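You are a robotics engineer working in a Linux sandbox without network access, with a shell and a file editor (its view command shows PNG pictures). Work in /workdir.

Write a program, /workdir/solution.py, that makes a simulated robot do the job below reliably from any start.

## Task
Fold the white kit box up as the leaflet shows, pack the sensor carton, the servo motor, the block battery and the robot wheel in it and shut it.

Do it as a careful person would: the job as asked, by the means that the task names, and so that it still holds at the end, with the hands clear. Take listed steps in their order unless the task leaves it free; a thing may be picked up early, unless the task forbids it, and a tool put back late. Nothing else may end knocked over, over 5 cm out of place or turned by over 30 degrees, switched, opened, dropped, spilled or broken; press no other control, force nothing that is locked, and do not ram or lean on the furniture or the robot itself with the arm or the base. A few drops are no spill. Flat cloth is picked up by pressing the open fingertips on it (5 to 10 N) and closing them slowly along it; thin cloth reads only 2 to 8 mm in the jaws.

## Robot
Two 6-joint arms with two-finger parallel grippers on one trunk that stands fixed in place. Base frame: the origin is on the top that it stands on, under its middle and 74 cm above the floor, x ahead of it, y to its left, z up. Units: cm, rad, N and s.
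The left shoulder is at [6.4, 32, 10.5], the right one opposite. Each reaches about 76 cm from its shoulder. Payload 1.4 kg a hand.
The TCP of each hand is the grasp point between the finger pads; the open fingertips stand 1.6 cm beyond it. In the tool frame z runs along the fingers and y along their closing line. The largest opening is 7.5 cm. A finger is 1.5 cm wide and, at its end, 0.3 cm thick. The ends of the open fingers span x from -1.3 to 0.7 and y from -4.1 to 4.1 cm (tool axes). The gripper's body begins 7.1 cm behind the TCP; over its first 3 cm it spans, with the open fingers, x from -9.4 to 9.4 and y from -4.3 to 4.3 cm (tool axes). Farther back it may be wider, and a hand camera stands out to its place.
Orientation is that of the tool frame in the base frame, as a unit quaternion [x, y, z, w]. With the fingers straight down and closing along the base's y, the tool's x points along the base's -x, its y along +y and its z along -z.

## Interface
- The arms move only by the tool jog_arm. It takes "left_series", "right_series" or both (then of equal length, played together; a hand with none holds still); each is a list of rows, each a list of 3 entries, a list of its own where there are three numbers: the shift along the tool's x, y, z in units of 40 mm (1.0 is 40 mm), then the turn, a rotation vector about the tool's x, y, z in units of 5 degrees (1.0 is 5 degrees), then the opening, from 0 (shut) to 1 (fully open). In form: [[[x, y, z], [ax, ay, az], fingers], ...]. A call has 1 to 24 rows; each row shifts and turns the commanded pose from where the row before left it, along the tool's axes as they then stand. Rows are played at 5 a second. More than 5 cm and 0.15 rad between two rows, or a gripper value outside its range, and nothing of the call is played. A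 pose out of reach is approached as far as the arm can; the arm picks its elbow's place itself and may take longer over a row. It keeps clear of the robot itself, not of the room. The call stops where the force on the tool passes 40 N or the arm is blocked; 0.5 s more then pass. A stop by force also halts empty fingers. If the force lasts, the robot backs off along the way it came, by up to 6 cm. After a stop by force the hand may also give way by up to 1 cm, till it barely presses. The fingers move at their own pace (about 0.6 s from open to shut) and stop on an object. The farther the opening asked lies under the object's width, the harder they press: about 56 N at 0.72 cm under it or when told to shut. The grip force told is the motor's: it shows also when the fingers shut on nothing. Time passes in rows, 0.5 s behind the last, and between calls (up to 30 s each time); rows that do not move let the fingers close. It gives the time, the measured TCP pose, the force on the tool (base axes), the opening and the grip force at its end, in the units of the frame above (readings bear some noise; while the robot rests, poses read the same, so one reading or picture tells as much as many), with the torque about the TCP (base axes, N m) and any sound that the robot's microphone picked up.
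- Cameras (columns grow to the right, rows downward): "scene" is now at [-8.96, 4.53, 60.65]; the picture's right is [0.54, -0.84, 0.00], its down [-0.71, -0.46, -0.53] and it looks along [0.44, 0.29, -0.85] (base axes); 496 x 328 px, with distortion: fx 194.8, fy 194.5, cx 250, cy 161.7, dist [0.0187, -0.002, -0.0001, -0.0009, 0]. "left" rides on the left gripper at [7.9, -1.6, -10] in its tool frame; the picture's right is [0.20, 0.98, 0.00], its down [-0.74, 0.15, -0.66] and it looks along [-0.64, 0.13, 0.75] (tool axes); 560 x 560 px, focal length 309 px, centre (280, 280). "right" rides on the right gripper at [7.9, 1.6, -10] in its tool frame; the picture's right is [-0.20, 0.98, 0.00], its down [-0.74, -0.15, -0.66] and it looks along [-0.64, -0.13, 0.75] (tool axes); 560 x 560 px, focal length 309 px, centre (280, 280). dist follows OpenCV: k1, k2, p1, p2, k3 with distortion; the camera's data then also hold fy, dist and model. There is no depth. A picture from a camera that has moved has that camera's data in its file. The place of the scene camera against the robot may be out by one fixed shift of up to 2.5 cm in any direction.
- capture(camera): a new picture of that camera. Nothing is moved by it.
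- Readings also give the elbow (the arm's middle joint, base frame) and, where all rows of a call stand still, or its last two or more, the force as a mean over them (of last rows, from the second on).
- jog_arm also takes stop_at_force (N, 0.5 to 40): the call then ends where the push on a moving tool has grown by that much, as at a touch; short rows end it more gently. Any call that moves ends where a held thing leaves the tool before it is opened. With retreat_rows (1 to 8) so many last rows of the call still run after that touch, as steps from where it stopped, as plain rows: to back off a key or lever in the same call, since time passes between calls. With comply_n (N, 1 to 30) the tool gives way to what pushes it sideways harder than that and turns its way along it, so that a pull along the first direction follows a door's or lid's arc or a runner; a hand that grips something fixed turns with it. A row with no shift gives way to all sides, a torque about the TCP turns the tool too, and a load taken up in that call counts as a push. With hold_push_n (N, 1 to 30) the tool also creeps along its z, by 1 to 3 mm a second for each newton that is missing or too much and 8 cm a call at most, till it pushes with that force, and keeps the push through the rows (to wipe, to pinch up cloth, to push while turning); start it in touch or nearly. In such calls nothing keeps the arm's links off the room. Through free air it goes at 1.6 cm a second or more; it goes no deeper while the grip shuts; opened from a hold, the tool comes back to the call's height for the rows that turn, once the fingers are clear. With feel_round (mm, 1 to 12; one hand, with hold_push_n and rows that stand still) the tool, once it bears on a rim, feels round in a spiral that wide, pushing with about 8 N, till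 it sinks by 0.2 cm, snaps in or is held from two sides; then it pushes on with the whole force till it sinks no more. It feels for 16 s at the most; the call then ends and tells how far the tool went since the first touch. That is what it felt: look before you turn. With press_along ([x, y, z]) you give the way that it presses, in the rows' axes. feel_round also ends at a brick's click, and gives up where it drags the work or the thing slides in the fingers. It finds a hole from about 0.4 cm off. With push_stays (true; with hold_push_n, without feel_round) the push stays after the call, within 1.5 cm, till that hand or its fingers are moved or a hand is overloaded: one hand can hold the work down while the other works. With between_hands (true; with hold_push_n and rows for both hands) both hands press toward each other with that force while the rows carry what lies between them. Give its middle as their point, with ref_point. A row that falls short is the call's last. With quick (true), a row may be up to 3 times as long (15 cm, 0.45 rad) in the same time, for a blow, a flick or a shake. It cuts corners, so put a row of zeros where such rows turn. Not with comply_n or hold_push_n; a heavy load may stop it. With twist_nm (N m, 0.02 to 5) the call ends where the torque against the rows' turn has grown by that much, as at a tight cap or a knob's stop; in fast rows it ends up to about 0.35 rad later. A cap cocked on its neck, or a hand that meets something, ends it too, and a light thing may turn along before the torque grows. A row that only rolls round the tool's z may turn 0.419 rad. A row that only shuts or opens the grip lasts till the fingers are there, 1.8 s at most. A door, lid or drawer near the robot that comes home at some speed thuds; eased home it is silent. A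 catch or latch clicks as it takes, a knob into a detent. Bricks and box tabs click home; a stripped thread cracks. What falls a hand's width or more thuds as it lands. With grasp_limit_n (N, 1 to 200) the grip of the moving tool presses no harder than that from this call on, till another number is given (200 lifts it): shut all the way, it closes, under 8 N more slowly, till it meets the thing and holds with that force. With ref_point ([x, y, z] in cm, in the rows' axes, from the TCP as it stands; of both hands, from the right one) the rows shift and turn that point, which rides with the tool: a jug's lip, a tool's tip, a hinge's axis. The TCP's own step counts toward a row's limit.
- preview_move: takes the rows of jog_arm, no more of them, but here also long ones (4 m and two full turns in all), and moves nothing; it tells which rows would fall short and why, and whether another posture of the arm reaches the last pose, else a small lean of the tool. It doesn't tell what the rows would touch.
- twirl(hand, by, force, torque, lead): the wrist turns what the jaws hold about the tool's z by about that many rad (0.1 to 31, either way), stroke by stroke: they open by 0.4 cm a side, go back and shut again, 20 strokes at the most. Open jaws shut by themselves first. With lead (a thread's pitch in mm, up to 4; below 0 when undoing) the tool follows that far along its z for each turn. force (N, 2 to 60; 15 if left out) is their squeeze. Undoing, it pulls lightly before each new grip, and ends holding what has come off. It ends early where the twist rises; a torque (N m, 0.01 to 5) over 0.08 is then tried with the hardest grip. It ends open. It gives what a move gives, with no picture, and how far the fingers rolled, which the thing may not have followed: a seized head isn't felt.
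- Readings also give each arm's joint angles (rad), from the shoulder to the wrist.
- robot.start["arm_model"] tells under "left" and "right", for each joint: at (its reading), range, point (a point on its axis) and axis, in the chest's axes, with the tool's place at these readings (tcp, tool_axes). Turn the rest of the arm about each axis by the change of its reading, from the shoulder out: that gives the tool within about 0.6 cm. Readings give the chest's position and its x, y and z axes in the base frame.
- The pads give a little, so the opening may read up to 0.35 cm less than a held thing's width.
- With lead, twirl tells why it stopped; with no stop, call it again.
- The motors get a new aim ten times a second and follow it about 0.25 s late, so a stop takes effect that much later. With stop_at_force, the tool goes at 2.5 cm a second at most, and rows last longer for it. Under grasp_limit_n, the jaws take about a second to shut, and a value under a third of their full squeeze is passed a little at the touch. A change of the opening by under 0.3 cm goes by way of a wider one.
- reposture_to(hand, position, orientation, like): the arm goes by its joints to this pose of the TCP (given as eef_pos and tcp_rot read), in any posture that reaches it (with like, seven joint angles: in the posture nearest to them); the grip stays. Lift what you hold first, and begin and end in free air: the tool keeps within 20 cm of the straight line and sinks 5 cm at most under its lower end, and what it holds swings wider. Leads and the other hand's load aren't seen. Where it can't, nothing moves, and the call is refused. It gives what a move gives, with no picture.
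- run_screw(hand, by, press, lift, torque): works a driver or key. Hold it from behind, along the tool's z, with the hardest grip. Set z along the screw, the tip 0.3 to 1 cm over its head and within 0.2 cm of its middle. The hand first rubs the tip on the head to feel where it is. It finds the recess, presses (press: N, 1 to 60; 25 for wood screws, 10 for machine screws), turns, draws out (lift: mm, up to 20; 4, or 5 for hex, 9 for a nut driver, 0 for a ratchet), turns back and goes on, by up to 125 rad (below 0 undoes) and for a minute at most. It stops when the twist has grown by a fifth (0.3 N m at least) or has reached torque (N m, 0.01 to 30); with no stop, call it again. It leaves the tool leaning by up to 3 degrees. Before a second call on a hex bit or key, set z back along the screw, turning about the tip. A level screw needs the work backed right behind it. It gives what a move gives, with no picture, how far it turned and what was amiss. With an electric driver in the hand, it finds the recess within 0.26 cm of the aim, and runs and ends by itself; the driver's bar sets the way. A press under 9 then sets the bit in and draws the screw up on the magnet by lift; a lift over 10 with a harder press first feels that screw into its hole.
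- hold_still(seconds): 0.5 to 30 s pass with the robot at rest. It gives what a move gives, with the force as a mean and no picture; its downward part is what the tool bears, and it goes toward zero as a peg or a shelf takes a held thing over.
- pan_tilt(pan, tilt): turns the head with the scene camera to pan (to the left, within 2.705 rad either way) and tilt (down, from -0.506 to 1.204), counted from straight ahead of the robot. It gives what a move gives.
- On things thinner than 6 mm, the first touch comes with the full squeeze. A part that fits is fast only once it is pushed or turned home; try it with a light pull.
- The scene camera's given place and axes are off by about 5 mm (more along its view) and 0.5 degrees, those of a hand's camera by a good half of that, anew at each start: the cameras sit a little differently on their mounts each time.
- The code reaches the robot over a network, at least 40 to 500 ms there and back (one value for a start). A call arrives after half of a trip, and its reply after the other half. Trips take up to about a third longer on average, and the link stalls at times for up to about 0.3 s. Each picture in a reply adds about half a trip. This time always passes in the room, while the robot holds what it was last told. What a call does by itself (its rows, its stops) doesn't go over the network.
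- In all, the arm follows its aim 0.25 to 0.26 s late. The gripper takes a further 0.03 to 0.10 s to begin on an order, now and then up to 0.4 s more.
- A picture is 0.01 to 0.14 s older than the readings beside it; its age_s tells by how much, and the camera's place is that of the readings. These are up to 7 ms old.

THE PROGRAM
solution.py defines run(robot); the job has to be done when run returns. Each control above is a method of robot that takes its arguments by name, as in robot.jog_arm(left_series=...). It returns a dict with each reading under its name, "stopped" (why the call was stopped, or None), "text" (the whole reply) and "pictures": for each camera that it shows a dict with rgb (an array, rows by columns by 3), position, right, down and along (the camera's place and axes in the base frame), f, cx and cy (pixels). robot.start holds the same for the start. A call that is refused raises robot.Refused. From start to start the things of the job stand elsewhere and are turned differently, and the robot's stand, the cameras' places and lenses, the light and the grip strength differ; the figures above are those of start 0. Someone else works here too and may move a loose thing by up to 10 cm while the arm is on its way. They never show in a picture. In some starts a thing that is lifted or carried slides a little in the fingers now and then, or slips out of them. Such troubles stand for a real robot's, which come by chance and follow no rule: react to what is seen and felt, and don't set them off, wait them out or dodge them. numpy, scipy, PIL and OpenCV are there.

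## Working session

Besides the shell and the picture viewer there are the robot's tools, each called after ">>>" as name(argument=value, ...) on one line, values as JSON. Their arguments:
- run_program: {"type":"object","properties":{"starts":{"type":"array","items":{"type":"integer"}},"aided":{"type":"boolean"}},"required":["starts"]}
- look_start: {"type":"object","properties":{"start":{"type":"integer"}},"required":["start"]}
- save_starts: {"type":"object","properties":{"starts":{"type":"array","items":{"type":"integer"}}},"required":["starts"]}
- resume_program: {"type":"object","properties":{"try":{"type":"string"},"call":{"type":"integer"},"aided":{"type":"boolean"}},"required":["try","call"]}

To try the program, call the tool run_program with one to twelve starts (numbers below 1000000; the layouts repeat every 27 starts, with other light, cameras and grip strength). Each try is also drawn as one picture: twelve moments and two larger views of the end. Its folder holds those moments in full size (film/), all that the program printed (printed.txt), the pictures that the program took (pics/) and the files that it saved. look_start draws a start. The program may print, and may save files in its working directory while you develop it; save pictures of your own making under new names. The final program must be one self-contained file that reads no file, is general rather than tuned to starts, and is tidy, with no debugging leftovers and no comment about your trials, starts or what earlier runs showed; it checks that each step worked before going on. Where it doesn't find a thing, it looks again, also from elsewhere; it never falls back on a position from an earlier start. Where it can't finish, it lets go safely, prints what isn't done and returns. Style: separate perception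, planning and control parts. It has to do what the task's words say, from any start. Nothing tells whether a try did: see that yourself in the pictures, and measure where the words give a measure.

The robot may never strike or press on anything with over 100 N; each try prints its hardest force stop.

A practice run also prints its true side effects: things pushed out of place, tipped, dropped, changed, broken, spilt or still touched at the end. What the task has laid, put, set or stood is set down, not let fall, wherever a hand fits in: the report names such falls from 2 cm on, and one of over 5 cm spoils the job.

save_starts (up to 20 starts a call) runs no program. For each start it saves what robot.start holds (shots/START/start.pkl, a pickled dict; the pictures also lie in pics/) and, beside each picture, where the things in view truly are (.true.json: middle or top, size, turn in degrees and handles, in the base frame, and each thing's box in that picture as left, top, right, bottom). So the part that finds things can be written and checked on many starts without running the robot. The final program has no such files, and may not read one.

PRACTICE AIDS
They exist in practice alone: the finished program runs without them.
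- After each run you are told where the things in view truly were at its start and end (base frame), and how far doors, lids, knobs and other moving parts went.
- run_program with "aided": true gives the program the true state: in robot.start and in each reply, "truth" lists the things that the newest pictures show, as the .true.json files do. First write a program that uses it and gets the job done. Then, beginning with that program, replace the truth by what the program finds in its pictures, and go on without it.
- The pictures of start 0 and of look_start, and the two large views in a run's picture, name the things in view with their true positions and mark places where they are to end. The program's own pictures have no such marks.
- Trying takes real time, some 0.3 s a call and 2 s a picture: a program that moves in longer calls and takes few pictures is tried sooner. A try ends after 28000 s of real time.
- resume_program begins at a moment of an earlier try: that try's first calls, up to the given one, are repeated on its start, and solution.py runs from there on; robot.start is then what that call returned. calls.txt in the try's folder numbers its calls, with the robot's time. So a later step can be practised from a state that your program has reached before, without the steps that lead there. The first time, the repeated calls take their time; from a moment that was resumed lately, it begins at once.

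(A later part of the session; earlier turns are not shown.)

```bash
cd /workdir && grep -n "def from_above" -A3 src/c_*.py; python3 - <<'E'
exec(open('tools/ed.py').read())
sub('src/c_shapes.py',"return angles[name] < (60 if tries else 68) and","return angles[name] < min(78, 90 - 6 * tries) and")
sub('src/c_shapes.py',"""        self.hold_on, self.near = ('bottom', 'back wall' if self.mirror[0] > 0 else 'front wall'), 3 * self.mirror
        self.facing = self.mirror * X""","""        far_end = ('back wall',) if name in FRONT_EARS else CORNERS if angles['front wall'] > 65 else ('front wall',)
        self.hold_on, self.near, self.facing = ('bottom', *far_end), 3 * self.mirror, self.mirror * X""")
sub('src/c_shapes.py',"""        clear = ready.backed(np.interp(self.start, (50, 90), (4, 1)))
""","""        overhang = LEAVES['flap'][2] * max(np.cos(np.radians(self.start + self.angles['flap'])), 0)
        clear = ready.backed(np.interp(self.start, (50, 90), (4, 1))).shifted(-overhang * X)
""")
E
grep -n "^CORNERS" src/*.py
cat > /tmp/t34.py <<'E'
exec(open('/workdir/tools/lib.py').read())
import re,os,time,sys
for run in sys.argv[1:]:
    txt=open('runs/%s/out.txt'%run).read()
    m=re.search(r'== LidSwing back wall t(\d+)',txt); log,S=load(run); d=Fake(run,call_at(log,int(m[1])-1)); d.angles.update({'back wall':15,'lid':0})
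    print(run,'swing',round(d.planner.merit([LidSwing(d.angles,'back wall')]),2),end=' ')
    m=re.search(r'== LidLift back wall t(\d+)',txt); d=Fake(run,call_at(log,int(m[1])-4))
    for n in BACK_EARS:
        A={**d.angles,n:68,'back wall':0}; t=EarFold(A,n); w,c=d.planner.choose(t)
        print(n[1],round(w,1),c and (c[0],c[2].place),end=' ')
        if d.planner.merit([t])<=0:
            mv=Moves(d.E,d.room); g=d.planner.goal_for([t],mv); print('goal',g and (mv.poses[g]*[1,1,57.3]).round(),g and round(d.planner.merit([t],mv.poses[g]),2),end=' ')
    print(flush=True)
E
(python3 /tmp/t34.py 056_start200 054_start154 056_start205 056_start192 > /tmp/a.txt 2>&1 & python3 /tmp/t34.py 056_start211 056_start193 056_start207 055_start185 > /tmp/b.txt 2>&1; wait); cat /tmp/a.txt /tmp/b.txt
```

```text
src/c_shapes.py:62:def from_above(stop, height):
src/c_shapes.py-63-    return stop.but(place=stop.place * [1, 1, 0] + max(height, stop.place[2] + 1.5) * Z, force=np.zeros(3))
src/c_shapes.py-64-
src/c_shapes.py-65-
src/c_shapes.py:66:CORNERS = ('corner', 1), ('corner', -1)
056_start200 swing 0.98 1 -inf None goal [ 22.  12. 240.] 1.11 -1 -0.0 ('right', array([0. , 0. , 0.3])) goal [ 22. -12. 120.] 1.09 
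054_start154 swing 0.78 1 0.3 ('right', array([0. , 0. , 0.3])) goal [ 22.  10. 220.] 1.09 -1 0.7 ('right', array([0. , 0. , 0.3])) goal [ 20.  -2. 160.] 1.07 
056_start205 swing 1.19 1 0.3 ('right', array([ 2. , -5. ,  0.3])) goal [ 22.   2. 230.] 1.13 -1 -0.3 ('left', array([2. , 0. , 0.3])) goal [ 18. -10. 150.] 1.13 
056_start192 swing 0.81 1 1.2 ('right', array([2. , 0. , 0.3])) -1 1.6 ('right', array([2. , 5. , 0.3])) 
056_start211 swing 0.77 1 -inf None goal [ 22. -18. 210.] 0.94 -1 1.1 ('right', array([4. , 5. , 0.3])) 
056_start193 swing 0.81 1 -inf None goal [ 28. -12. 130.] 0.93 -1 -inf None goal [ 30. -10. 110.] 0.95 
056_start207 swing 1.1 1 -inf None goal [ 20.   8. 220.] 0.99 -1 0.7 ('right', array([4. , 5. , 0.3])) goal [ 22.  -6. 130.] 1.11 
055_start185 swing 0.77 1 -inf None goal [30. -4. 20.] 1.09 -1 -inf None goal [ 20. -14. 140.] 1.13 
```

```bash
cd /workdir && tools/o.sh 056 193 610 650; tools/o.sh 056 193 860 890; echo; tools/o.sh 056 196 570 740; tools/o.sh 056 207 | grep -A22 AMISS | cut -c1-120 | tail -14
```

```text
left t613 [5.8 -0.7 15.1] F[1 -0 2.] WT=82
== EdgeLift ('wing', 1) t613 
ready t624 [0.0 r -1 10 -1.6] 
 ! call 332 jog_arm row 1 (right hand): the force on the tool passed its limit at 40 [[0.5, 0.7, -0.3], [0.5, -0.1, 0.8]]
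BLOCKED stopped in row 1 (right hand): the force on the tool passed its limit at 40 N (t t633 box [31.7, -17.7] -139.0
== EdgeLift ('wing', 1) t638 
ready t645 [0.1 r -1 10 0] 
ready t872 [2.1 r 135 28 0] hold [-13.5 0 ] lean 30 
 ! call 466 jog_arm row 3 (right hand): the force on the tool passed its limit at 40 [[0.1, -1.0], [0.7, 0.2, 1.0]]
BLOCKED stopped in row 3 (right hand): the force on the tool passed its limit at 40 N (t t875 
== Overbend ('wing', -1) t884 

bent t576 [4.1 0.2 2.8] F[3 -0 -3.] w2.23 WT=21
shut t577 [4.4 0.2 2.9] F[3 -0 -0.] w1.00 S+=88 WT=47 S-=88 box [32.5, 19.5] -31.0
pinch (1, 0, 28) t588 [7.3 -0.1 2.9] F[-1 0 2.] w0.83 WT=57 IW=122 box [30.8, 17.1] -30.0
 ! left hand out of reach row 15 (row 15: the arm would meet the other arm; short by 0.5 cm and 0.035 rad)
BLOCKED the arm does not reach there t593 box [30.9, 17.1] -30.0
== FrontRoll front wall t606 S+=80 fe+=88 FW=52 WT=32 IW=76 S-=81 fe-=88 box [30.8, 17.1] -29.0
ready t629 [1.9 r 1 0 40 0] hold [-4 0.] lean 30 box [30.8, 17.1] -29.0
 ! call 359 jog_arm row 2 (right hand): the held thing left the tool; the commanded [[-0.2, 0.0, 1.4], [1.6, 2.4]]
bent t643 [5.7 -0.2 2.3] F[-1 0 -4.] w2.23 WT=43 IW=110 box [30.7, 17.2] -29.0
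shut t645 [6.3 -0.2 2.2] F[1 0 -1.] w0.82 S+=88 FW=91 WT=57 IW=123 S-=88
pinch (1, 0, 28) t656 [6.4 0.2 2.9] F[0 -0 1.] w0.82 box [30.9, 17.2, 0.4] -29.0 t1
 ! left hand out of reach row 14 (row 14: the arm would meet the other arm; short by 0.5 cm and 0.035 rad)
BLOCKED the arm does not reach there t661 box [30.9, 17.2, 0.3] -29.0 t1
== FrontRoll front wall t670 S+=80 fe+=88 FW=52 WT=32 IW=76 S-=81 fe-=88 box [30.8, 16.9] -29.0
ready t690 [1.8 r 1 0 40 -15] hold [-4 0.] lean 30 box [30.8, 16.9] -29.0
 ! call 389 jog_arm row 2 (right hand): the held thing left the tool; the commanded [[0.2, 0.4, 0.9], [1.1, 3.0, 0.6]]
bent t702 [5.8 -0.5 2 ] F[-1 0 -3.] w2.09 S+=87 FW=89 WT=46 IW=113 S-=87 fe-=90 box [30.7, 16.8] -29.0
shut t704 [6.4 -0.5 2 ] F[1 0 1.] w0.83 WT=57 IW=122
pinch (1, 0, 28) t716 [6.3 0.1 2.9] F[1 0 1.] w0.82 box [31.2, 16.9, 0.6] -30.0 t2
top t724 [4.7 -3.6 5.9] F[-2 2 -2.] box [31.3, 16.9, 0.5] -30.0 t2
eased t729 [6.3 0.3 2.6] F[1 -0 2.] w0.83 S+=88 WT=68 IW=112 S-=88 box [31.4, 16.7] -29.0
press t729 [4.8 -3.4 4.9] F[-4 -1 -19.] 
eased t732 [6.1 0.3 2.7] F[1 -0 1.] w1.20 fe+=91 WT=72 IW=99 fe-=91 box [31.4, 16.7] -29.0
press t732 [4.8 -3.5 4.7] F[-5 -1 -23.] 
 ! heard click, click
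rocked t735 [5.8 0.2 2.7] F[1 1 1.] w0.93 fe+=90 WT=82 BW=-2 fe-=90 box [31.4, 17.4, 0.4] -27.0 t2
see block battery [24.19 17.73] 275 0.51 t1129 
see robot wheel [21.5 11.7] 45 0.88 t1129 
== pack block battery t1129 
ready t1137 [1.5 l 180 [0 0.]] 
bent t1140 [2.1 2.5 1.9] F[-2 -1 -2.] box [26.0, 11.6] 148.0
left t1144 [-2.6 4.4 13.7] F[-0 0 1.] box [26.0, 11.6] 148.0
see sensor carton [30.5 12.08] -30 0.95 t1147 
see servo motor [27.07 7.78] 148 0.90 t1147 
see block battery [26.03 14.55] -29 0.96 t1147 
see robot wheel [21.38 11.85] -27 0.90 t1147 
see robot wheel [21.27 11.65] 49 0.90 t1162 
== LidShut lid t1162 
CALL 666
holds t1170 [6.2 7.3 4.7] F[-7 -3 -25.] 
```

```bash
cd /workdir && ./mk.sh exp/all.py && cp -r src old/src_057 && timeout 100 python3 tools/dry.py 2 5 25 22 2>&1 | tail -30 | cut -c1-200
```

```text
L25/5 cpu 69 moves 7: EdgeL:si1[0.1] Overb:si1[1.5] move:si-1 
   >[ 14 -10 30.] 0.0[0.7][1.5] EdgeL:si-1[1.4] Overb:si-1[2.5] EdgeL:inwa[0.6] EarFo:frea-1[1.0] move:frea1 
   >[ 26 -14 350.03] 0.0[1.0] EarFo:frea1[1.1] EarFo:baea1[2.2] move:baea-1 
   >[ 20 -14 100.01] 0.0[1.1] EarFo:baea-1[2.2] move:frwa 
   >[ 18 2 290.02] 0.0[0.1][0.3] Front:frwa[1.8] move:wi1 
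   >[ 12 -10 150.01] 0.0[0.3][1.5] EdgeL:wi1[1.5] Overb:wi1[2.3] EdgeL:wi-1[1.1] Overb:wi-1[1.8] move:fl 
   >[ 24 -14 290.02] 0.0[0.8] EdgeL:fl[0.5] Overb:fl[2.5] LidLi:bawa[1.7] LidSw:bawa[1.8] pack:seca[0.4] pack:semo[-0.9] pack:blba[0.0] pack:rowh[0.6] pack:blba[1.5] move:li 
   >[ 18 2 110.01] 0.0[1.5][0.3] LidSh:li[2.1]
L22/5 cpu 80 moves 9: EdgeL:si1[0.9] EdgeL:si-1[1.4] Overb:si-1[2.2] move:si1 
   >[ 22 -14 180.01] 0.0[0.2] Overb:si1[2.5] move:inwa 
   >[ 26 -30 310.02] 0.0[1.3] move:inwa 
   >[ 30 -34 260.02] 0.0[1.5] EdgeL:inwa[0.6] EarFo:frea1[1.7] EarFo:frea-1[2.1] move:baea1 
   >[ 28 -22 130.01] 0.0[1.5] EarFo:baea1[2.4] EarFo:baea-1[1.8] move:frwa 
   >[ 28 -22 140.01] 0.9[1.5] Front:frwa[0.4] move:wi1 
   >[ 16 -14 170.01] 0.0[0.9] EdgeL:wi1[1.5] Overb:wi1[2.4] EdgeL:wi-1[1.5] Overb:wi-1[2.5] move:fl 
   >[ 26 -34 250.02] 0.0[0.1] EdgeL:fl[1.3] Overb:fl[2.6] move:bawa 
   >[ 28 -14 70.01] 0.0[0.3][1.5] LidLi:bawa[1.5] LidSw:bawa[0.9] pack:seca[0.8] pack:semo[0.4] pack:blba[1.1] pack:rowh[1.2] pack:blba[1.5] move:li 
   >[ 24 -18 230.02] 0.0[0.3][1.5] LidSh:li[1.6]
```

```bash
cd /workdir && diff -rq src old/src_057; ./mk.sh exp/all.py && python3 -c "import ast;ast.parse(open('solution.py').read())" && grep -c "def scrape" solution.py; ls runs | tail -3; cat exp/all.py; pgrep -af python | head
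```

```text
1
056_start210
056_start211
056_start214
def main(d):
    import sys, traceback; sys.stdout=open('out.txt','w',1); n=[0]
    def shut_lid(task):
        n[0]+=1; print('CALL', len(d.robot.log)-1); d.mark('shut%d' % n[0])
        if n[0]>3: raise Failed('enough')
        Job.shut_lid(d, task)
    d.shut_lid=shut_lid
    try: d.carry_out()
    except Exception as e: print('STOP',repr(e)[:150],[(f.name,f.lineno) for f in traceback.extract_tb(e.__traceback__)][-5:])
    d.note('end'); d.robot.states['room']=(d.room.table_edges,d.room.walls,{k:v.faces for k,v in d.room.solids.items()},d.tray)
```

>>> run_program(starts=[216,225,226,227,228,230,232,235,237,238,240,241], aided=true)

```text
start 216: the program ran to its end; ended at 1117 s after 654 calls; force stops 0; side effects: none; picture: runs/057_start216/film.png
truly, at the start (base frame, cm): white kit box middle [24.1, 19.1, 0.2], turned 101.0 degrees; sensor carton middle [23.0, 60.2, 1.3], turned 58.0 degrees; white kit box inside top [23.9, 19.1, 0.3], turned 101.0 degrees; servo motor middle [30.1, 55.0, 1.4], turned 49.0 degrees; block battery middle [24.9, 47.9, 1.3], turned 60.0 degrees; robot wheel middle [18.0, 52.9, 1.3], turned 54.0 degrees; kit tray middle [23.9, 54.0, 0.6], turned 54.0 degrees; white kit box right back ear middle [13.2, 27.6, 0.2], turned to 0.0 degrees (shut 90.0, open 0.0); white kit box right side middle [22.0, 29.4, 0.2], turned to -0.0 degrees (shut 90.0, open 0.0); white kit box right front ear middle [31.0, 31.3, 0.2], turned to -0.0 degrees (shut 90.0, open 0.0); white kit box right lid wing middle [4.7, 24.9, 0.2], turned to 0.0 degrees (shut 90.0, open 0.0); kit box leaflet middle [-21.9, 35.2, 13.3], turned 84.0 degrees; white kit box left front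 ear middle [35.2, 10.7, 0.2], turned to -0.0 degrees (shut 90.0, open 0.0); white kit box left side middle [26.2, 8.8, 0.2], turned to -0.0 degrees (shut 90.0, open 0.0); white kit box left back ear middle [17.4, 7.1, 0.2], turned to 0.0 degrees (shut 90.0, open 0.0)
truly, at the end (base frame, cm): white kit box middle [27.2, 12.1, 0.2], turned 151.0 degrees; sensor carton middle [30.8, 12.3, 1.2], turned 151.0 degrees; white kit box inside top [27.1, 11.9, 0.3], turned 151.0 degrees; servo motor middle [28.4, 7.9, 1.3], turned -29.0 degrees; block battery middle [25.3, 15.7, 1.2], turned 150.0 degrees; robot wheel middle [23.1, 11.8, 1.2], turned 9.0 degrees; white kit box wall top middle [30.3, 17.6, 4.9], turned to 85.6 degrees (shut 90.0, open 0.0); white kit box front wall middle [30.4, 17.9, 2.5], turned to 89.4 degrees (shut 90.0, open 0.0); white kit box inner wall middle [30.1, 17.3, 2.6], turned to 93.5 degrees (shut 90.0, open 0.0); white kit box lid middle [26.8, 11.5, 4.6], turned to 95.0 degrees (shut 90.0, open 0.0); white kit box right side middle [20.0, 16.1, 2.5], turned to 89.9 degrees (shut 90.0, open 0.0); white kit box right lid wing middle [20.5, 15.3, 2.8], turned to 102.1 degrees (shut 90.0, open 0.0); white kit box left side middle [34.3, 8.1, 2.5], turned to 89.9 degrees (shut 90.0, open 0.0); kit tray middle [23.8, 53.9, 0.6], turned 54.0 degrees; white kit box back wall middle [23.8, 6.2, 2.5], turned to 87.5 degrees (shut 90.0, open 0.0); white kit box left back ear middle [28.8, 3.9, 2.5], turned to 89.4 degrees (shut 90.0, open 0.0)
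truly, parts that move: white kit box right back ear turns from 90 (shut) to 0 (open) degrees: 0 at the start, -5.9 to 172 on the way, 89.4 at the end; white kit box right side turns from 90 (shut) to 0 (open) degrees: -0 at the start, -0 to 137.4 on the way, 89.9 at the end; white kit box right front ear turns from 90 (shut) to 0 (open) degrees: -0 at the start, -6 to 172 on the way, 89.6 at the end; white kit box right lid wing turns from 90 (shut) to 0 (open) degrees: 0 at the start, 0 to 172 on the way, 102.1 at the end; white kit box left front ear turns from 90 (shut) to 0 (open) degrees: -0 at the start, -2.2 to 172 on the way, 90.8 at the end; white kit box left side turns from 90 (shut) to 0 (open) degrees: -0 at the start, -0 to 135.5 on the way, 89.9 at the end; white kit box left back ear turns from 90 (shut) to 0 (open) degrees: 0 at the start, -2.2 to 172 on the way, 89.4 at the end; white kit box back wall turns from 90 (shut) to 0 (open) degrees: -0 at the start, -0.6 to 90.5 on the way, 87.5 at the end

start 225: the program ran to its end; ended at 790 s after 443 calls; force stops 0; side effects: kit box left side is still touched; picture: runs/057_start225/film.png
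truly, at the start (base frame, cm): white kit box middle [15.2, -13.0, 0.2], turned 101.0 degrees; sensor carton middle [30.7, 3.8, 1.3], turned 158.0 degrees; white kit box inside top [15.1, -13.1, 0.3], turned 101.0 degrees; servo motor middle [34.6, 11.7, 1.4], turned 149.0 degrees; block battery middle [42.5, 7.8, 1.3], turned 160.0 degrees; robot wheel middle [38.7, 0.1, 1.3], turned 154.0 degrees; white kit box left front ear middle [26.3, -21.6, 0.2], turned to -0.0 degrees (shut 90.0, open 0.0); kit tray middle [36.6, 5.8, 0.6], turned 154.0 degrees; white kit box inner wall middle [29.3, -10.3, 0.2], turned to 0.0 degrees (shut 90.0, open 0.0); white kit box wall top middle [26.7, -10.8, 0.2], turned to -0.0 degrees (shut 90.0, open 0.0); white kit box left side middle [17.2, -23.3, 0.2], turned to -0.0 degrees (shut 90.0, open 0.0); white kit box front wall middle [24.1, -11.3, 0.2], turned to -0.0 degrees (shut 90.0, open 0.0); white kit box right front ear middle [22.3, -0.9, 0.2], turned to -0.0 degrees (shut 90.0, open 0.0); white kit box left back ear middle [8.4, -25.0, 0.2], turned to 0.0 degrees (shut 90.0, open 0.0); white kit box right side middle [13.2, -2.7, 0.2], turned to -0.0 degrees (shut 90.0, open 0.0); white kit box back wall middle [6.4, -14.7, 0.2], turned to -0.0 degrees (shut 90.0, open 0.0)
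truly, at the end (base frame, cm): white kit box middle [39.4, -26.2, 12.9], turned 76.0 degrees; sensor carton middle [30.7, 3.8, 1.3], turned 158.0 degrees; white kit box inside top [39.2, -26.1, 12.9], turned 76.0 degrees; servo motor middle [34.6, 11.7, 1.4], turned 149.0 degrees; block battery middle [42.5, 7.8, 1.3], turned 160.0 degrees; robot wheel middle [38.7, 0.1, 1.3], turned 154.0 degrees; white kit box left side middle [36.9, -33.1, 19.0], turned to 60.3 degrees (shut 90.0, open 0.0); white kit box left back ear middle [28.5, -32.5, 16.2], turned to 1.1 degrees (shut 90.0, open 0.0); white kit box left front ear middle [43.2, -30.5, 21.0], turned to 88.3 degrees (shut 90.0, open 0.0); white kit box back wall middle [30.9, -25.7, 9.9], turned to -2.6 degrees (shut 90.0, open 0.0); white kit box front wall middle [48.0, -26.7, 15.7], turned to -0.5 degrees (shut 90.0, open 0.0); white kit box wall top middle [50.5, -26.9, 16.5], turned to 0.4 degrees (shut 90.0, open 0.0); white kit box left lid wing middle [20.7, -33.5, 11.3], turned to 1.0 degrees (shut 90.0, open 0.0); white kit box right front ear middle [46.0, -19.4, 14.5], turned to 87.9 degrees (shut 90.0, open 0.0); white kit box inner wall middle [52.9, -26.8, 17.7], turned to 12.0 degrees (shut 90.0, open 0.0); white kit box right side middle [40.8, -17.3, 10.3], turned to 67.7 degrees (shut 90.0, open 0.0)
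truly, parts that move: white kit box left front ear turns from 90 (shut) to 0 (open) degrees: -0 at the start, -3.8 to 172 on the way, 88.3 at the end; white kit box inner wall turns from 90 (shut) to 0 (open) degrees: 0 at the start, 0 to 12 on the way, 12 at the end; white kit box wall top turns from 90 (shut) to 0 (open) degrees: -0 at the start, -0.1 to 1 on the way, 0.4 at the end; white kit box left side turns from 90 (shut) to 0 (open) degrees: -0 at the start, -0 to 136.3 on the way, 60.3 at the end; white kit box front wall turns from 90 (shut) to 0 (open) degrees: -0 at the start, -0.5 to 5.2 on the way, -0.5 at the end; white kit box right front ear turns from 90 (shut) to 0 (open) degrees: -0 at the start, -11.7 to 172 on the way, 87.9 at the end; white kit box left back ear turns from 90 (shut) to 0 (open) degrees: 0 at the start, -3.8 to 1.8 on the way, 1.1 at the end; white kit box right side turns from 90 (shut) to 0 (open) degrees: -0 at the start, -0 to 140.1 on the way, 67.7 at the end

start 226: the program ran to its end; ended at 1176 s after 671 calls; force stops 1, the hardest at 40 N; side effects: none; picture: runs/057_start226/film.png
truly, at the start (base frame, cm): white kit box middle [27.9, -19.7, 0.2], turned 134.0 degrees; sensor carton middle [36.2, 25.7, 1.3], turned -61.0 degrees; white kit box inside top [27.8, -19.9, 0.3], turned 134.0 degrees; servo motor middle [28.3, 22.0, 1.4], turned -70.0 degrees; block battery middle [24.5, 30.0, 1.3], turned -59.0 degrees; robot wheel middle [32.3, 33.6, 1.3], turned -65.0 degrees; white kit box left side middle [35.2, -27.3, 0.2], turned to -0.0 degrees (shut 90.0, open 0.0); white kit box left front ear middle [41.8, -20.9, 0.2], turned to -0.0 degrees (shut 90.0, open 0.0); kit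 tray middle [30.4, 27.9, 0.6], turned -65.0 degrees; white kit box left back ear middle [28.7, -33.5, 0.2], turned to 0.0 degrees (shut 90.0, open 0.0); white kit box front wall middle [34.4, -13.5, 0.2], turned to -0.0 degrees (shut 90.0, open 0.0); white kit box wall top middle [36.3, -11.6, 0.2], turned to -0.0 degrees (shut 90.0, open 0.0); white kit box back wall middle [21.4, -26.0, 0.2], turned to -0.0 degrees (shut 90.0, open 0.0); white kit box inner wall middle [38.2, -9.8, 0.2], turned to 0.0 degrees (shut 90.0, open 0.0); white kit box left lid wing middle [21.6, -38.9, 0.2], turned to 0.0 degrees (shut 90.0, open 0.0); white kit box lid middle [15.3, -31.9, 0.2], turned to -0.0 degrees (shut 90.0, open 0.0)
truly, at the end (base frame, cm): white kit box middle [23.8, 0.5, 0.2], turned -131.0 degrees; sensor carton middle [24.0, 4.6, 1.2], turned 50.0 degrees; white kit box inside top [24.0, 0.4, 0.3], turned -131.0 degrees; servo motor middle [28.3, 1.1, 1.3], turned -130.0 degrees; block battery middle [20.2, -0.7, 1.2], turned 49.0 degrees; robot wheel middle [23.8, -3.6, 1.2], turned 65.0 degrees; kit tray middle [30.3, 27.9, 0.6], turned -65.0 degrees; white kit box right back ear middle [25.0, -7.8, 2.5], turned to 89.4 degrees (shut 90.0, open 0.0); white kit box left side middle [29.2, 6.7, 2.5], turned to 89.7 degrees (shut 90.0, open 0.0); white kit box left front ear middle [22.5, 8.6, 2.5], turned to 89.6 degrees (shut 90.0, open 0.0); white kit box left lid wing middle [29.0, 5.8, 2.9], turned to 101.6 degrees (shut 90.0, open 0.0); white kit box back wall middle [28.9, -3.9, 2.5], turned to 87.5 degrees (shut 90.0, open 0.0); white kit box right lid wing middle [19.4, -5.3, 2.9], turned to 101.1 degrees (shut 90.0, open 0.0); white kit box wall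 top middle [19.0, 4.7, 4.9], turned to 82.3 degrees (shut 90.0, open 0.0); white kit box right side middle [18.5, -5.6, 2.5], turned to 89.8 degrees (shut 90.0, open 0.0); white kit box left back ear middle [32.2, 0.5, 2.5], turned to 89.4 degrees (shut 90.0, open 0.0)
truly, parts that move: white kit box left side turns from 90 (shut) to 0 (open) degrees: -0 at the start, -0 to 139.5 on the way, 89.7 at the end; white kit box left front ear turns from 90 (shut) to 0 (open) degrees: -0 at the start, -10.4 to 172 on the way, 89.6 at the end; white kit box left back ear turns from 90 (shut) to 0 (open) degrees: 0 at the start, -10.4 to 172 on the way, 89.4 at the end; white kit box front wall turns from 90 (shut) to 0 (open) degrees: -0 at the start, -0.1 to 91.4 on the way, 89.4 at the end; white kit box wall top turns from 90 (shut) to 0 (open) degrees: -0 at the start, -0.1 to 84.8 on the way, 82.3 at the end; white kit box back wall turns from 90 (shut) to 0 (open) degrees: -0 at the start, -0.6 to 90.5 on the way, 87.5 at the end; white kit box inner wall turns from 90 (shut) to 0 (open) degrees: 0 at the start, -0.1 to 124.4 on the way, 96.8 at the end; white kit box left lid wing turns from 90 (shut) to 0 (open) degrees: 0 at the start, 0 to 172 on the way, 101.6 at the end

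start 227: the program ran to its end; ended at 1156 s after 645 calls; force stops 0; side effects: none; picture: runs/057_start227/film.png
truly, at the start (base frame, cm): white kit box middle [20.4, -8.3, 0.2], turned -25.0 degrees; sensor carton middle [14.7, -60.8, 1.3], turned -174.0 degrees; white kit box inside top [20.4, -8.1, 0.3], turned -25.0 degrees; servo motor middle [14.4, -52.1, 1.4], turned 177.0 degrees; block battery middle [23.3, -51.8, 1.3], turned -172.0 degrees; robot wheel middle [23.5, -60.4, 1.3], turned -178.0 degrees; kit box leaflet middle [52.6, -17.5, 13.3], turned -83.0 degrees; white kit box right front ear middle [26.0, -21.1, 0.2], turned to -0.0 degrees (shut 90.0, open 0.0); white kit box lid flap middle [31.2, 14.9, 0.2], turned to 0.0 degrees (shut 90.0, open 0.0); white kit box right side middle [29.9, -12.7, 0.2], turned to -0.0 degrees (shut 90.0, open 0.0); white kit box lid middle [27.8, 7.6, 0.2], turned to -0.0 degrees (shut 90.0, open 0.0); white kit box right lid wing middle [36.5, 3.9, 0.2], turned to 0.0 degrees (shut 90.0, open 0.0); white kit box right back ear middle [33.7, -4.6, 0.2], turned to 0.0 degrees (shut 90.0, open 0.0); white kit box wall top middle [15.4, -18.9, 0.2], turned to -0.0 degrees (shut 90.0, open 0.0); white kit box front wall middle [16.5, -16.5, 0.2], turned to -0.0 degrees (shut 90.0, open 0.0); white kit box left lid wing middle [19.3, 11.9, 0.2], turned to 0.0 degrees (shut 90.0, open 0.0)
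truly, at the end (base frame, cm): white kit box inside top [26.6, -12.2, 0.3], turned 29.0 degrees; white kit box wall top middle [29.7, -17.9, 4.9], turned to 78.9 degrees (shut 90.0, open 0.0); white kit box front wall middle [29.9, -18.2, 2.5], turned to 89.5 degrees (shut 90.0, open 0.0); white kit box left front ear middle [25.1, -20.4, 2.5], turned to 89.6 degrees (shut 90.0, open 0.0); white kit box inner wall middle [29.6, -17.5, 2.7], turned to 100.0 degrees (shut 90.0, open 0.0); white kit box lid flap middle [29.3, -17.1, 2.3], turned to 84.2 degrees (shut 90.0, open 0.0); kit box leaflet middle [52.6, -17.5, 13.3], turned -83.0 degrees; white kit box lid middle [26.3, -11.7, 4.5], turned to 95.5 degrees (shut 90.0, open 0.0); white kit box left side middle [19.5, -16.2, 2.5], turned to 89.8 degrees (shut 90.0, open 0.0); white kit box left lid wing middle [20.0, -15.4, 2.8], turned to 101.8 degrees (shut 90.0, open 0.0); white kit box right lid wing middle [32.9, -8.3, 2.8], turned to 102.1 degrees (shut 90.0, open 0.0); white kit box right side middle [33.8, -8.4, 2.5], turned to 89.7 degrees (shut 90.0, open 0.0); white kit box back wall middle [23.4, -6.4, 2.5], turned to 87.6 degrees (shut 90.0, open 0.0)
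truly, parts that move: white kit box right front ear turns from 90 (shut) to 0 (open) degrees: -0 at the start, -6.6 to 172 on the way, 89.6 at the end; white kit box lid flap turns from 90 (shut) to 0 (open) degrees: 0 at the start, 0 to 112.5 on the way, 84.2 at the end; white kit box right side turns from 90 (shut) to 0 (open) degrees: -0 at the start, -0 to 137.7 on the way, 89.7 at the end; white kit box lid turns from 90 (shut) to 0 (open) degrees: -0 at the start, -0.7 to 95.5 on the way, 95.5 at the end; white kit box right lid wing turns from 90 (shut) to 0 (open) degrees: 0 at the start, 0 to 172 on the way, 102.1 at the end; white kit box right back ear turns from 90 (shut) to 0 (open) degrees: 0 at the start, -6.6 to 172 on the way, 89.4 at the end; white kit box wall top turns from 90 (shut) to 0 (open) degrees: -0 at the start, -0 to 83.3 on the way, 78.9 at the end; white kit box front wall turns from 90 (shut) to 0 (open) degrees: -0 at the start, -0.2 to 92.7 on the way, 89.5 at the end

start 228: the program ran to its end; ended at 1855 s after 884 calls; force stops 0; side effects: none; picture: runs/057_start228/film.png
truly, at the start (base frame, cm): white kit box middle [25.2, -14.5, 0.2], turned 77.0 degrees; sensor carton middle [27.2, 21.4, 1.3], turned 3.0 degrees; white kit box inside top [25.0, -14.5, 0.3], turned 77.0 degrees; servo motor middle [27.0, 12.6, 1.4], turned -6.0 degrees; block battery middle [18.2, 12.7, 1.3], turned 5.0 degrees; robot wheel middle [18.4, 21.3, 1.3], turned -1.0 degrees; white kit box left front ear middle [31.8, -26.8, 0.2], turned to -0.0 degrees (shut 90.0, open 0.0); white kit box inner wall middle [39.2, -17.7, 0.2], turned to -0.0 degrees (shut 90.0, open 0.0); white kit box wall top middle [36.6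, -17.1, 0.2], turned to -0.0 degrees (shut 90.0, open 0.0); white kit box front wall middle [34.0, -16.5, 0.2], turned to -0.0 degrees (shut 90.0, open 0.0); white kit box left side middle [22.8, -24.7, 0.2], turned to -0.0 degrees (shut 90.0, open 0.0); kit tray middle [22.7, 17.0, 0.6], turned -1.0 degrees; white kit box right front ear middle [36.5, -6.3, 0.2], turned to -0.0 degrees (shut 90.0, open 0.0); white kit box left back ear middle [14.1, -22.7, 0.2], turned to 0.0 degrees (shut 90.0, open 0.0); white kit box right side middle [27.5, -4.3, 0.2], turned to -0.0 degrees (shut 90.0, open 0.0); white kit box back wall middle [16.4, -12.5, 0.2], turned to -0.0 degrees (shut 90.0, open 0.0)
truly, at the end (base frame, cm): white kit box middle [24.3, -5.4, 0.2], turned -142.0 degrees; sensor carton middle [25.3, -2.0, 1.2], turned 38.0 degrees; white kit box inside top [24.4, -5.5, 0.3], turned -142.0 degrees; servo motor middle [28.3, -5.9, 1.3], turned 37.0 degrees; block battery middle [19.9, -5.2, 1.2], turned 37.0 degrees; robot wheel middle [23.1, -9.2, 1.2], turned 63.0 degrees; kit tray middle [22.7, 17.0, 0.6], turned -1.0 degrees; white kit box right back ear middle [23.8, -13.8, 2.5], turned to 89.4 degrees (shut 90.0, open 0.0); white kit box back wall middle [28.5, -10.8, 2.5], turned to 87.5 degrees (shut 90.0, open 0.0); white kit box left back ear middle [32.6, -7.1, 2.5], turned to 89.4 degrees (shut 90.0, open 0.0); white kit box lid middle [24.8, -6.0, 4.6], turned to 94.7 degrees (shut 90.0, open 0.0); white kit box right lid wing middle [18.8, -10.3, 2.9], turned to 102.2 degrees (shut 90.0, open 0.0); white kit box right side middle [17.9, -10.4, 2.5], turned to 89.7 degrees (shut 90.0, open 0.0); white kit box left lid wing middle [30.4,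 -1.3, 2.9], turned to 102.2 degrees (shut 90.0, open 0.0); white kit box left side middle [30.8, -0.4, 2.5], turned to 89.8 degrees (shut 90.0, open 0.0); white kit box wall top middle [20.5, -0.4, 4.8], turned to 92.0 degrees (shut 90.0, open 0.0)
truly, parts that move: white kit box left front ear turns from 90 (shut) to 0 (open) degrees: -0 at the start, -2.9 to 171 on the way, 89.6 at the end; white kit box inner wall turns from 90 (shut) to 0 (open) degrees: -0 at the start, -0.1 to 125.7 on the way, 87.4 at the end; white kit box wall top turns from 90 (shut) to 0 (open) degrees: -0 at the start, -0 to 95.8 on the way, 92 at the end; white kit box front wall turns from 90 (shut) to 0 (open) degrees: -0 at the start, -0.2 to 92.4 on the way, 89.4 at the end; white kit box left side turns from 90 (shut) to 0 (open) degrees: -0 at the start, -0 to 135.9 on the way, 89.8 at the end; white kit box right front ear turns from 90 (shut) to 0 (open) degrees: -0 at the start, -1.5 to 172 on the way, 89.6 at the end; white kit box left back ear turns from 90 (shut) to 0 (open) degrees: 0 at the start, -2.9 to 172 on the way, 89.4 at the end; white kit box right side turns from 90 (shut) to 0 (open) degrees: -0 at the start, -0 to 135.1 on the way, 89.7 at the end

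start 230: the program ran to its end; ended at 1208 s after 687 calls; force stops 0; side effects: none; picture: runs/057_start230/film.png
truly, at the start (base frame, cm): white kit box middle [25.7, 22.7, 0.2], turned 93.0 degrees; sensor carton middle [16.5, 48.5, 1.3], turned -87.0 degrees; white kit box inside top [25.5, 22.7, 0.3], turned 93.0 degrees; servo motor middle [7.8, 48.7, 1.4], turned -96.0 degrees; block battery middle [7.9, 57.5, 1.3], turned -85.0 degrees; robot wheel middle [16.5, 57.3, 1.3], turned -91.0 degrees; white kit box inner wall middle [40.0, 23.5, 0.2], turned to -0.0 degrees (shut 90.0, open 0.0); white kit box wall top middle [37.4, 23.3, 0.2], turned to -0.0 degrees (shut 90.0, open 0.0); white kit box right front ear middle [34.3, 33.7, 0.2], turned to -0.0 degrees (shut 90.0, open 0.0); white kit box front wall middle [34.7, 23.2, 0.2], turned to -0.0 degrees (shut 90.0, open 0.0); white kit box right side middle [25.1, 33.2, 0.2], turned to -0.0 degrees (shut 90.0, open 0.0); white kit box left front ear middle [35.5, 12.7, 0.2], turned to -0.0 degrees (shut 90.0, open 0.0); white kit box left side middle [26.3, 12.2, 0.2], turned to -0.0 degrees (shut 90.0, open 0.0); white kit box right back ear middle [16.1, 32.6, 0.2], turned to 0.0 degrees (shut 90.0, open 0.0); white kit box back wall middle [16.7, 22.2, 0.2], turned to -0.0 degrees (shut 90.0, open 0.0); white kit box left back ear middle [17.3, 11.7, 0.2], turned to 0.0 degrees (shut 90.0, open 0.0)
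truly, at the end (base frame, cm): white kit box inside top [24.9, -0.1, 0.3], turned 1.0 degrees; white kit box wall top middle [25.0, -6.7, 4.9], turned to 82.9 degrees (shut 90.0, open 0.0); white kit box front wall middle [25.0, -7.0, 2.5], turned to 89.4 degrees (shut 90.0, open 0.0); white kit box back wall middle [24.8, 6.5, 2.5], turned to 87.6 degrees (shut 90.0, open 0.0); white kit box inner wall middle [25.0, -6.3, 2.6], turned to 96.1 degrees (shut 90.0, open 0.0); kit tray middle [12.2, 52.9, 0.6], turned -91.0 degrees; white kit box right lid wing middle [32.3, 0.3, 2.8], turned to 101.4 degrees (shut 90.0, open 0.0); white kit box right side middle [33.1, -0.2, 2.5], turned to 89.7 degrees (shut 90.0, open 0.0); white kit box lid middle [24.9, 0.4, 4.5], turned to 95.3 degrees (shut 90.0, open 0.0); white kit box left lid wing middle [17.6, 0.1, 2.8], turned to 101.8 degrees (shut 90.0, open 0.0); white kit box left side middle [16.8, -0.5, 2.5], turned to 89.8 degrees (shut 90.0, open 0.0)
truly, parts that move: white kit box inner wall turns from 90 (shut) to 0 (open) degrees: -0 at the start, -0 to 125.2 on the way, 96.1 at the end; white kit box wall top turns from 90 (shut) to 0 (open) degrees: -0 at the start, -0.1 to 85.6 on the way, 82.9 at the end; white kit box right front ear turns from 90 (shut) to 0 (open) degrees: -0 at the start, -5.8 to 172 on the way, 89.6 at the end; white kit box front wall turns from 90 (shut) to 0 (open) degrees: -0 at the start, -0.2 to 91.1 on the way, 89.4 at the end; white kit box right side turns from 90 (shut) to 0 (open) degrees: -0 at the start, -0 to 137.3 on the way, 89.7 at the end; white kit box left front ear turns from 90 (shut) to 0 (open) degrees: -0 at the start, -5.3 to 172 on the way, 90.9 at the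 end; white kit box left side turns from 90 (shut) to 0 (open) degrees: -0 at the start, -0 to 137 on the way, 89.8 at the end; white kit box right back ear turns from 90 (shut) to 0 (open) degrees: 0 at the start, -5.8 to 172 on the way, 89.4 at the end

start 232: the program ran to its end; ended at 1244 s after 726 calls; force stops 0; side effects: none; picture: runs/057_start232/film.png
truly, at the start (base frame, cm): white kit box middle [18.5, -14.3, 0.2], turned 15.0 degrees; sensor carton middle [23.4, -50.5, 1.3], turned 40.0 degrees; white kit box inside top [18.5, -14.1, 0.3], turned 15.0 degrees; servo motor middle [28.6, -57.5, 1.4], turned 31.0 degrees; block battery middle [21.5, -62.8, 1.3], turned 42.0 degrees; robot wheel middle [16.4, -55.8, 1.3], turned 36.0 degrees; white kit box right front ear middle [31.0, -20.5, 0.2], turned to -0.0 degrees (shut 90.0, open 0.0); white kit box inner wall middle [22.2, -28.1, 0.2], turned to 0.0 degrees (shut 90.0, open 0.0); white kit box wall top middle [21.5, -25.6, 0.2], turned to -0.0 degrees (shut 90.0, open 0.0); white kit box front wall middle [20.8, -23.0, 0.2], turned to -0.0 degrees (shut 90.0, open 0.0); white kit box right side middle [28.7, -11.6, 0.2], turned to -0.0 degrees (shut 90.0, open 0.0); kit box leaflet middle [54.9, -9.7, 13.3], turned -78.0 degrees; white kit box right lid wing middle [23.1, 5.4, 0.2], turned to 0.0 degrees (shut 90.0, open 0.0); white kit box left front ear middle [10.7, -25.9, 0.2], turned to -0.0 degrees (shut 90.0, open 0.0); white kit box right back ear middle [26.4, -2.9, 0.2], turned to 0.0 degrees (shut 90.0, open 0.0); kit tray middle [22.4, -56.6, 0.6], turned 36.0 degrees
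truly, at the end (base frame, cm): white kit box middle [28.4, -13.1, 0.2], turned 28.0 degrees; white kit box inside top [28.4, -12.9, 0.3], turned 28.0 degrees; white kit box wall top middle [31.4, -18.7, 4.9], turned to 82.4 degrees (shut 90.0, open 0.0); white kit box front wall middle [31.6, -19.0, 2.5], turned to 89.4 degrees (shut 90.0, open 0.0); white kit box inner wall middle [31.2, -18.4, 2.6], turned to 96.7 degrees (shut 90.0, open 0.0); white kit box lid flap middle [31.0, -18.0, 2.4], turned to 84.9 degrees (shut 90.0, open 0.0); white kit box right front ear middle [36.0, -16.2, 2.5], turned to 89.6 degrees (shut 90.0, open 0.0); white kit box lid middle [28.1, -12.5, 4.6], turned to 94.8 degrees (shut 90.0, open 0.0); white kit box left side middle [21.2, -16.9, 2.5], turned to 89.9 degrees (shut 90.0, open 0.0); white kit box right lid wing middle [34.7, -9.2, 2.9], turned to 101.4 degrees (shut 90.0, open 0.0); white kit box right side middle [35.7, -9.3, 2.5], turned to 89.8 degrees (shut 90.0, open 0.0); kit box leaflet middle [54.9, -9.7, 13.3], turned -78.0 degrees; white kit box back wall middle [25.3, -7.1, 2.5], turned to 87.5 degrees (shut 90.0, open 0.0); white kit box right back ear middle [30.3, -4.9, 2.5], turned to 89.4 degrees (shut 90.0, open 0.0); kit tray middle [22.4, -56.6, 0.6], turned 36.0 degrees
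truly, parts that move: white kit box right front ear turns from 90 (shut) to 0 (open) degrees: -0 at the start, -0.2 to 172 on the way, 89.6 at the end; white kit box inner wall turns from 90 (shut) to 0 (open) degrees: 0 at the start, -0.1 to 120.1 on the way, 96.7 at the end; white kit box wall top turns from 90 (shut) to 0 (open) degrees: -0 at the start, -0 to 84.9 on the way, 82.4 at the end; white kit box front wall turns from 90 (shut) to 0 (open) degrees: -0 at the start, -0.2 to 93.1 on the way, 89.4 at the end; white kit box right side turns from 90 (shut) to 0 (open) degrees: -0 at the start, -0 to 134.2 on the way, 89.8 at the end; white kit box right lid wing turns from 90 (shut) to 0 (open) degrees: 0 at the start, 0 to 172 on the way, 101.4 at the end; white kit box left front ear turns from 90 (shut) to 0 (open) degrees: -0 at the start, -0 to 172 on the way, 89.6 at the end; white kit box right back ear turns from 90 (shut) to 0 (open) degrees: 0 at the start, -0.2 to 172 on the way, 89.4 at the end

start 235: the program ran to its end; ended at 1178 s after 652 calls; force stops 0; side effects: none; picture: runs/057_start235/film.png
truly, at the start (base frame, cm): white kit box middle [17.7, -11.5, 0.2], turned 37.0 degrees; sensor carton middle [13.3, -63.9, 1.3], turned -172.0 degrees; white kit box inside top [17.5, -11.4, 0.3], turned 37.0 degrees; servo motor middle [12.6, -55.1, 1.4], turned 179.0 degrees; block battery middle [21.4, -54.4, 1.3], turned -170.0 degrees; robot wheel middle [22.0, -63.0, 1.3], turned -176.0 degrees; white kit box inner wall middle [26.3, -22.9, 0.2], turned to 0.0 degrees (shut 90.0, open 0.0); white kit box wall top middle [24.7, -20.8, 0.2], turned to -0.0 degrees (shut 90.0, open 0.0); white kit box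 right front ear middle [31.6, -12.5, 0.2], turned to -0.0 degrees (shut 90.0, open 0.0); white kit box front wall middle [23.1, -18.7, 0.2], turned to -0.0 degrees (shut 90.0, open 0.0); kit box leaflet middle [56.0, -12.5, 13.3], turned -107.0 degrees; white kit box left front ear middle [14.9, -25.2, 0.2], turned to -0.0 degrees (shut 90.0, open 0.0); white kit box right side middle [26.0, -5.1, 0.2], turned to -0.0 degrees (shut 90.0, open 0.0); white kit box left side middle [9.3, -17.8, 0.2], turned to -0.0 degrees (shut 90.0, open 0.0); white kit box right lid wing middle [14.4, 8.4, 0.2], turned to 0.0 degrees (shut 90.0, open 0.0); white kit box right back ear middle [20.6, 2.0, 0.2], turned to 0.0 degrees (shut 90.0, open 0.0)
truly, at the end (base frame, cm): white kit box middle [26.8, 12.2, 0.2], turned 151.0 degrees; sensor carton middle [30.8, 12.8, 1.2], turned -30.0 degrees; white kit box inside top [26.7, 12.1, 0.3], turned 151.0 degrees; servo motor middle [28.3, 8.1, 1.3], turned 152.0 degrees; block battery middle [24.9, 15.5, 1.2], turned -30.0 degrees; robot wheel middle [22.6, 11.4, 1.2], turned -111.0 degrees; white kit box wall top middle [29.9, 17.8, 4.9], turned to 81.8 degrees (shut 90.0, open 0.0); white kit box front wall middle [30.0, 18.1, 2.5], turned to 89.5 degrees (shut 90.0, open 0.0); white kit box inner wall middle [29.7, 17.5, 2.6], turned to 97.4 degrees (shut 90.0, open 0.0); white kit box lid middle [26.4, 11.6, 4.5], turned to 95.5 degrees (shut 90.0, open 0.0); white kit box right side middle [19.6, 16.2, 2.5], turned to 89.9 degrees (shut 90.0, open 0.0); white kit box right lid wing middle [20.1, 15.4, 2.8], turned to 101.6 degrees (shut 90.0, open 0.0); white kit box left side middle [33.9, 8.2, 2.5], turned to 89.8 degrees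 (shut 90.0, open 0.0); kit box leaflet middle [56.0, -12.5, 13.3], turned -107.0 degrees; white kit box right back ear middle [18.8, 9.4, 2.5], turned to 89.4 degrees (shut 90.0, open 0.0); white kit box back wall middle [23.4, 6.4, 2.5], turned to 87.6 degrees (shut 90.0, open 0.0)
truly, parts that move: white kit box inner wall turns from 90 (shut) to 0 (open) degrees: 0 at the start, -0.2 to 131.6 on the way, 97.4 at the end; white kit box wall top turns from 90 (shut) to 0 (open) degrees: -0 at the start, -0 to 84.6 on the way, 81.8 at the end; white kit box right front ear turns from 90 (shut) to 0 (open) degrees: -0 at the start, -4.4 to 172 on the way, 89.6 at the end; white kit box front wall turns from 90 (shut) to 0 (open) degrees: -0 at the start, -0.2 to 92.2 on the way, 89.5 at the end; white kit box left front ear turns from 90 (shut) to 0 (open) degrees: -0 at the start, -2.7 to 172 on the way, 89.6 at the end; white kit box right side turns from 90 (shut) to 0 (open) degrees: -0 at the start, -0 to 136.6 on the way, 89.9 at the end; white kit box left side turns from 90 (shut) to 0 (open) degrees: -0 at the start, -0 to 135.8 on the way, 89.8 at the end; white kit box right lid wing turns from 90 (shut) to 0 (open) degrees: 0 at the start, 0 to 172 on the way, 101.6 at the end

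start 237: the program ran to its end; ended at 1491 s after 749 calls; force stops 0; side effects: none; picture: runs/057_start237/film.png
truly, at the start (base frame, cm): white kit box middle [29.3, -23.4, 0.2], turned 171.0 degrees; sensor carton middle [35.4, 18.5, 1.3], turned -82.0 degrees; white kit box inside top [29.3, -23.6, 0.3], turned 171.0 degrees; servo motor middle [26.6, 17.9, 1.4], turned -91.0 degrees; block battery middle [26.0, 26.7, 1.3], turned -80.0 degrees; robot wheel middle [34.6, 27.2, 1.3], turned -86.0 degrees; white kit box left side middle [39.7, -25.0, 0.2], turned to -0.0 degrees (shut 90.0, open 0.0); white kit box left back ear middle [38.3, -33.9, 0.2], turned to 0.0 degrees (shut 90.0, open 0.0); kit tray middle [30.7, 22.6, 0.6], turned -86.0 degrees; white kit box back wall middle [27.9, -32.3, 0.2], turned to -0.0 degrees (shut 90.0, open 0.0); white kit box left front ear middle [41.1, -15.9, 0.2], turned to -0.0 degrees (shut 90.0, open 0.0); white kit box left lid wing middle [35.9, -42.5, 0.2], turned to 0.0 degrees (shut 90.0, open 0.0); white kit box front wall middle [30.7, -14.5, 0.2], turned to -0.0 degrees (shut 90.0, open 0.0); white kit box lid middle [26.6, -40.7, 0.2], turned to -0.0 degrees (shut 90.0, open 0.0); white kit box wall top middle [31.1, -11.8, 0.2], turned to -0.0 degrees (shut 90.0, open 0.0); white kit box inner wall middle [31.5, -9.2, 0.2], turned to 0.0 degrees (shut 90.0, open 0.0)
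truly, at the end (base frame, cm): white kit box middle [24.5, -2.2, 0.2], turned -139.0 degrees; sensor carton middle [25.6, 1.6, 1.2], turned -140.0 degrees; white kit box inside top [24.6, -2.3, 0.3], turned -139.0 degrees; servo motor middle [28.4, -1.8, 1.3], turned -139.0 degrees; block battery middle [20.3, -2.2, 1.2], turned -140.0 degrees; robot wheel middle [23.2, -6.0, 1.2], turned 33.0 degrees; kit tray middle [30.7, 22.5, 0.6], turned -86.0 degrees; white kit box right back ear middle [24.5, -10.6, 2.5], turned to 89.4 degrees (shut 90.0, open 0.0); white kit box back wall middle [29.0, -7.3, 2.5], turned to 87.5 degrees (shut 90.0, open 0.0); white kit box left back ear middle [32.8, -3.3, 2.5], turned to 89.4 degrees (shut 90.0, open 0.0); white kit box right lid wing middle [19.3, -7.4, 3.0], turned to 101.8 degrees (shut 90.0, open 0.0); white kit box left side middle [30.6, 3.2, 2.5], turned to 89.8 degrees (shut 90.0, open 0.0); white kit box right side middle [18.4, -7.6, 2.5], turned to 89.7 degrees (shut 90.0, open 0.0); white kit box lid middle [25.0, -2.7, 4.7], turned to 94.1 degrees (shut 90.0, open 0.0); white kit box left lid wing middle [30.3, 2.3, 3.0], turned to 101.9 degrees (shut 90.0, open 0.0); white kit box wall top middle [20.3, 2.6, 4.9], turned to 81.3 degrees (shut 90.0, open 0.0)
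truly, parts that move: white kit box left side turns from 90 (shut) to 0 (open) degrees: -0 at the start, -0 to 137.3 on the way, 89.8 at the end; white kit box left back ear turns from 90 (shut) to 0 (open) degrees: 0 at the start, -5.8 to 172 on the way, 89.4 at the end; white kit box back wall turns from 90 (shut) to 0 (open) degrees: -0 at the start, -0.6 to 90.5 on the way, 87.5 at the end; white kit box left front ear turns from 90 (shut) to 0 (open) degrees: -0 at the start, -5.8 to 172 on the way, 89.6 at the end; white kit box left lid wing turns from 90 (shut) to 0 (open) degrees: 0 at the start, 0 to 172 on the way, 101.9 at the end; white kit box front wall turns from 90 (shut) to 0 (open) degrees: -0 at the start, -0.2 to 92.3 on the way, 89.5 at the end; white kit box lid turns from 90 (shut) to 0 (open) degrees: -0 at the start, -0.5 to 95.5 on the way, 94.1 at the end; white kit box wall top turns from 90 (shut) to 0 (open) degrees: -0 at the start, -0 to 84.1 on the way, 81.3 at the end

start 238: the program ran to its end; ended at 1410 s after 793 calls; force stops 0; side effects: none; picture: runs/057_start238/film.png
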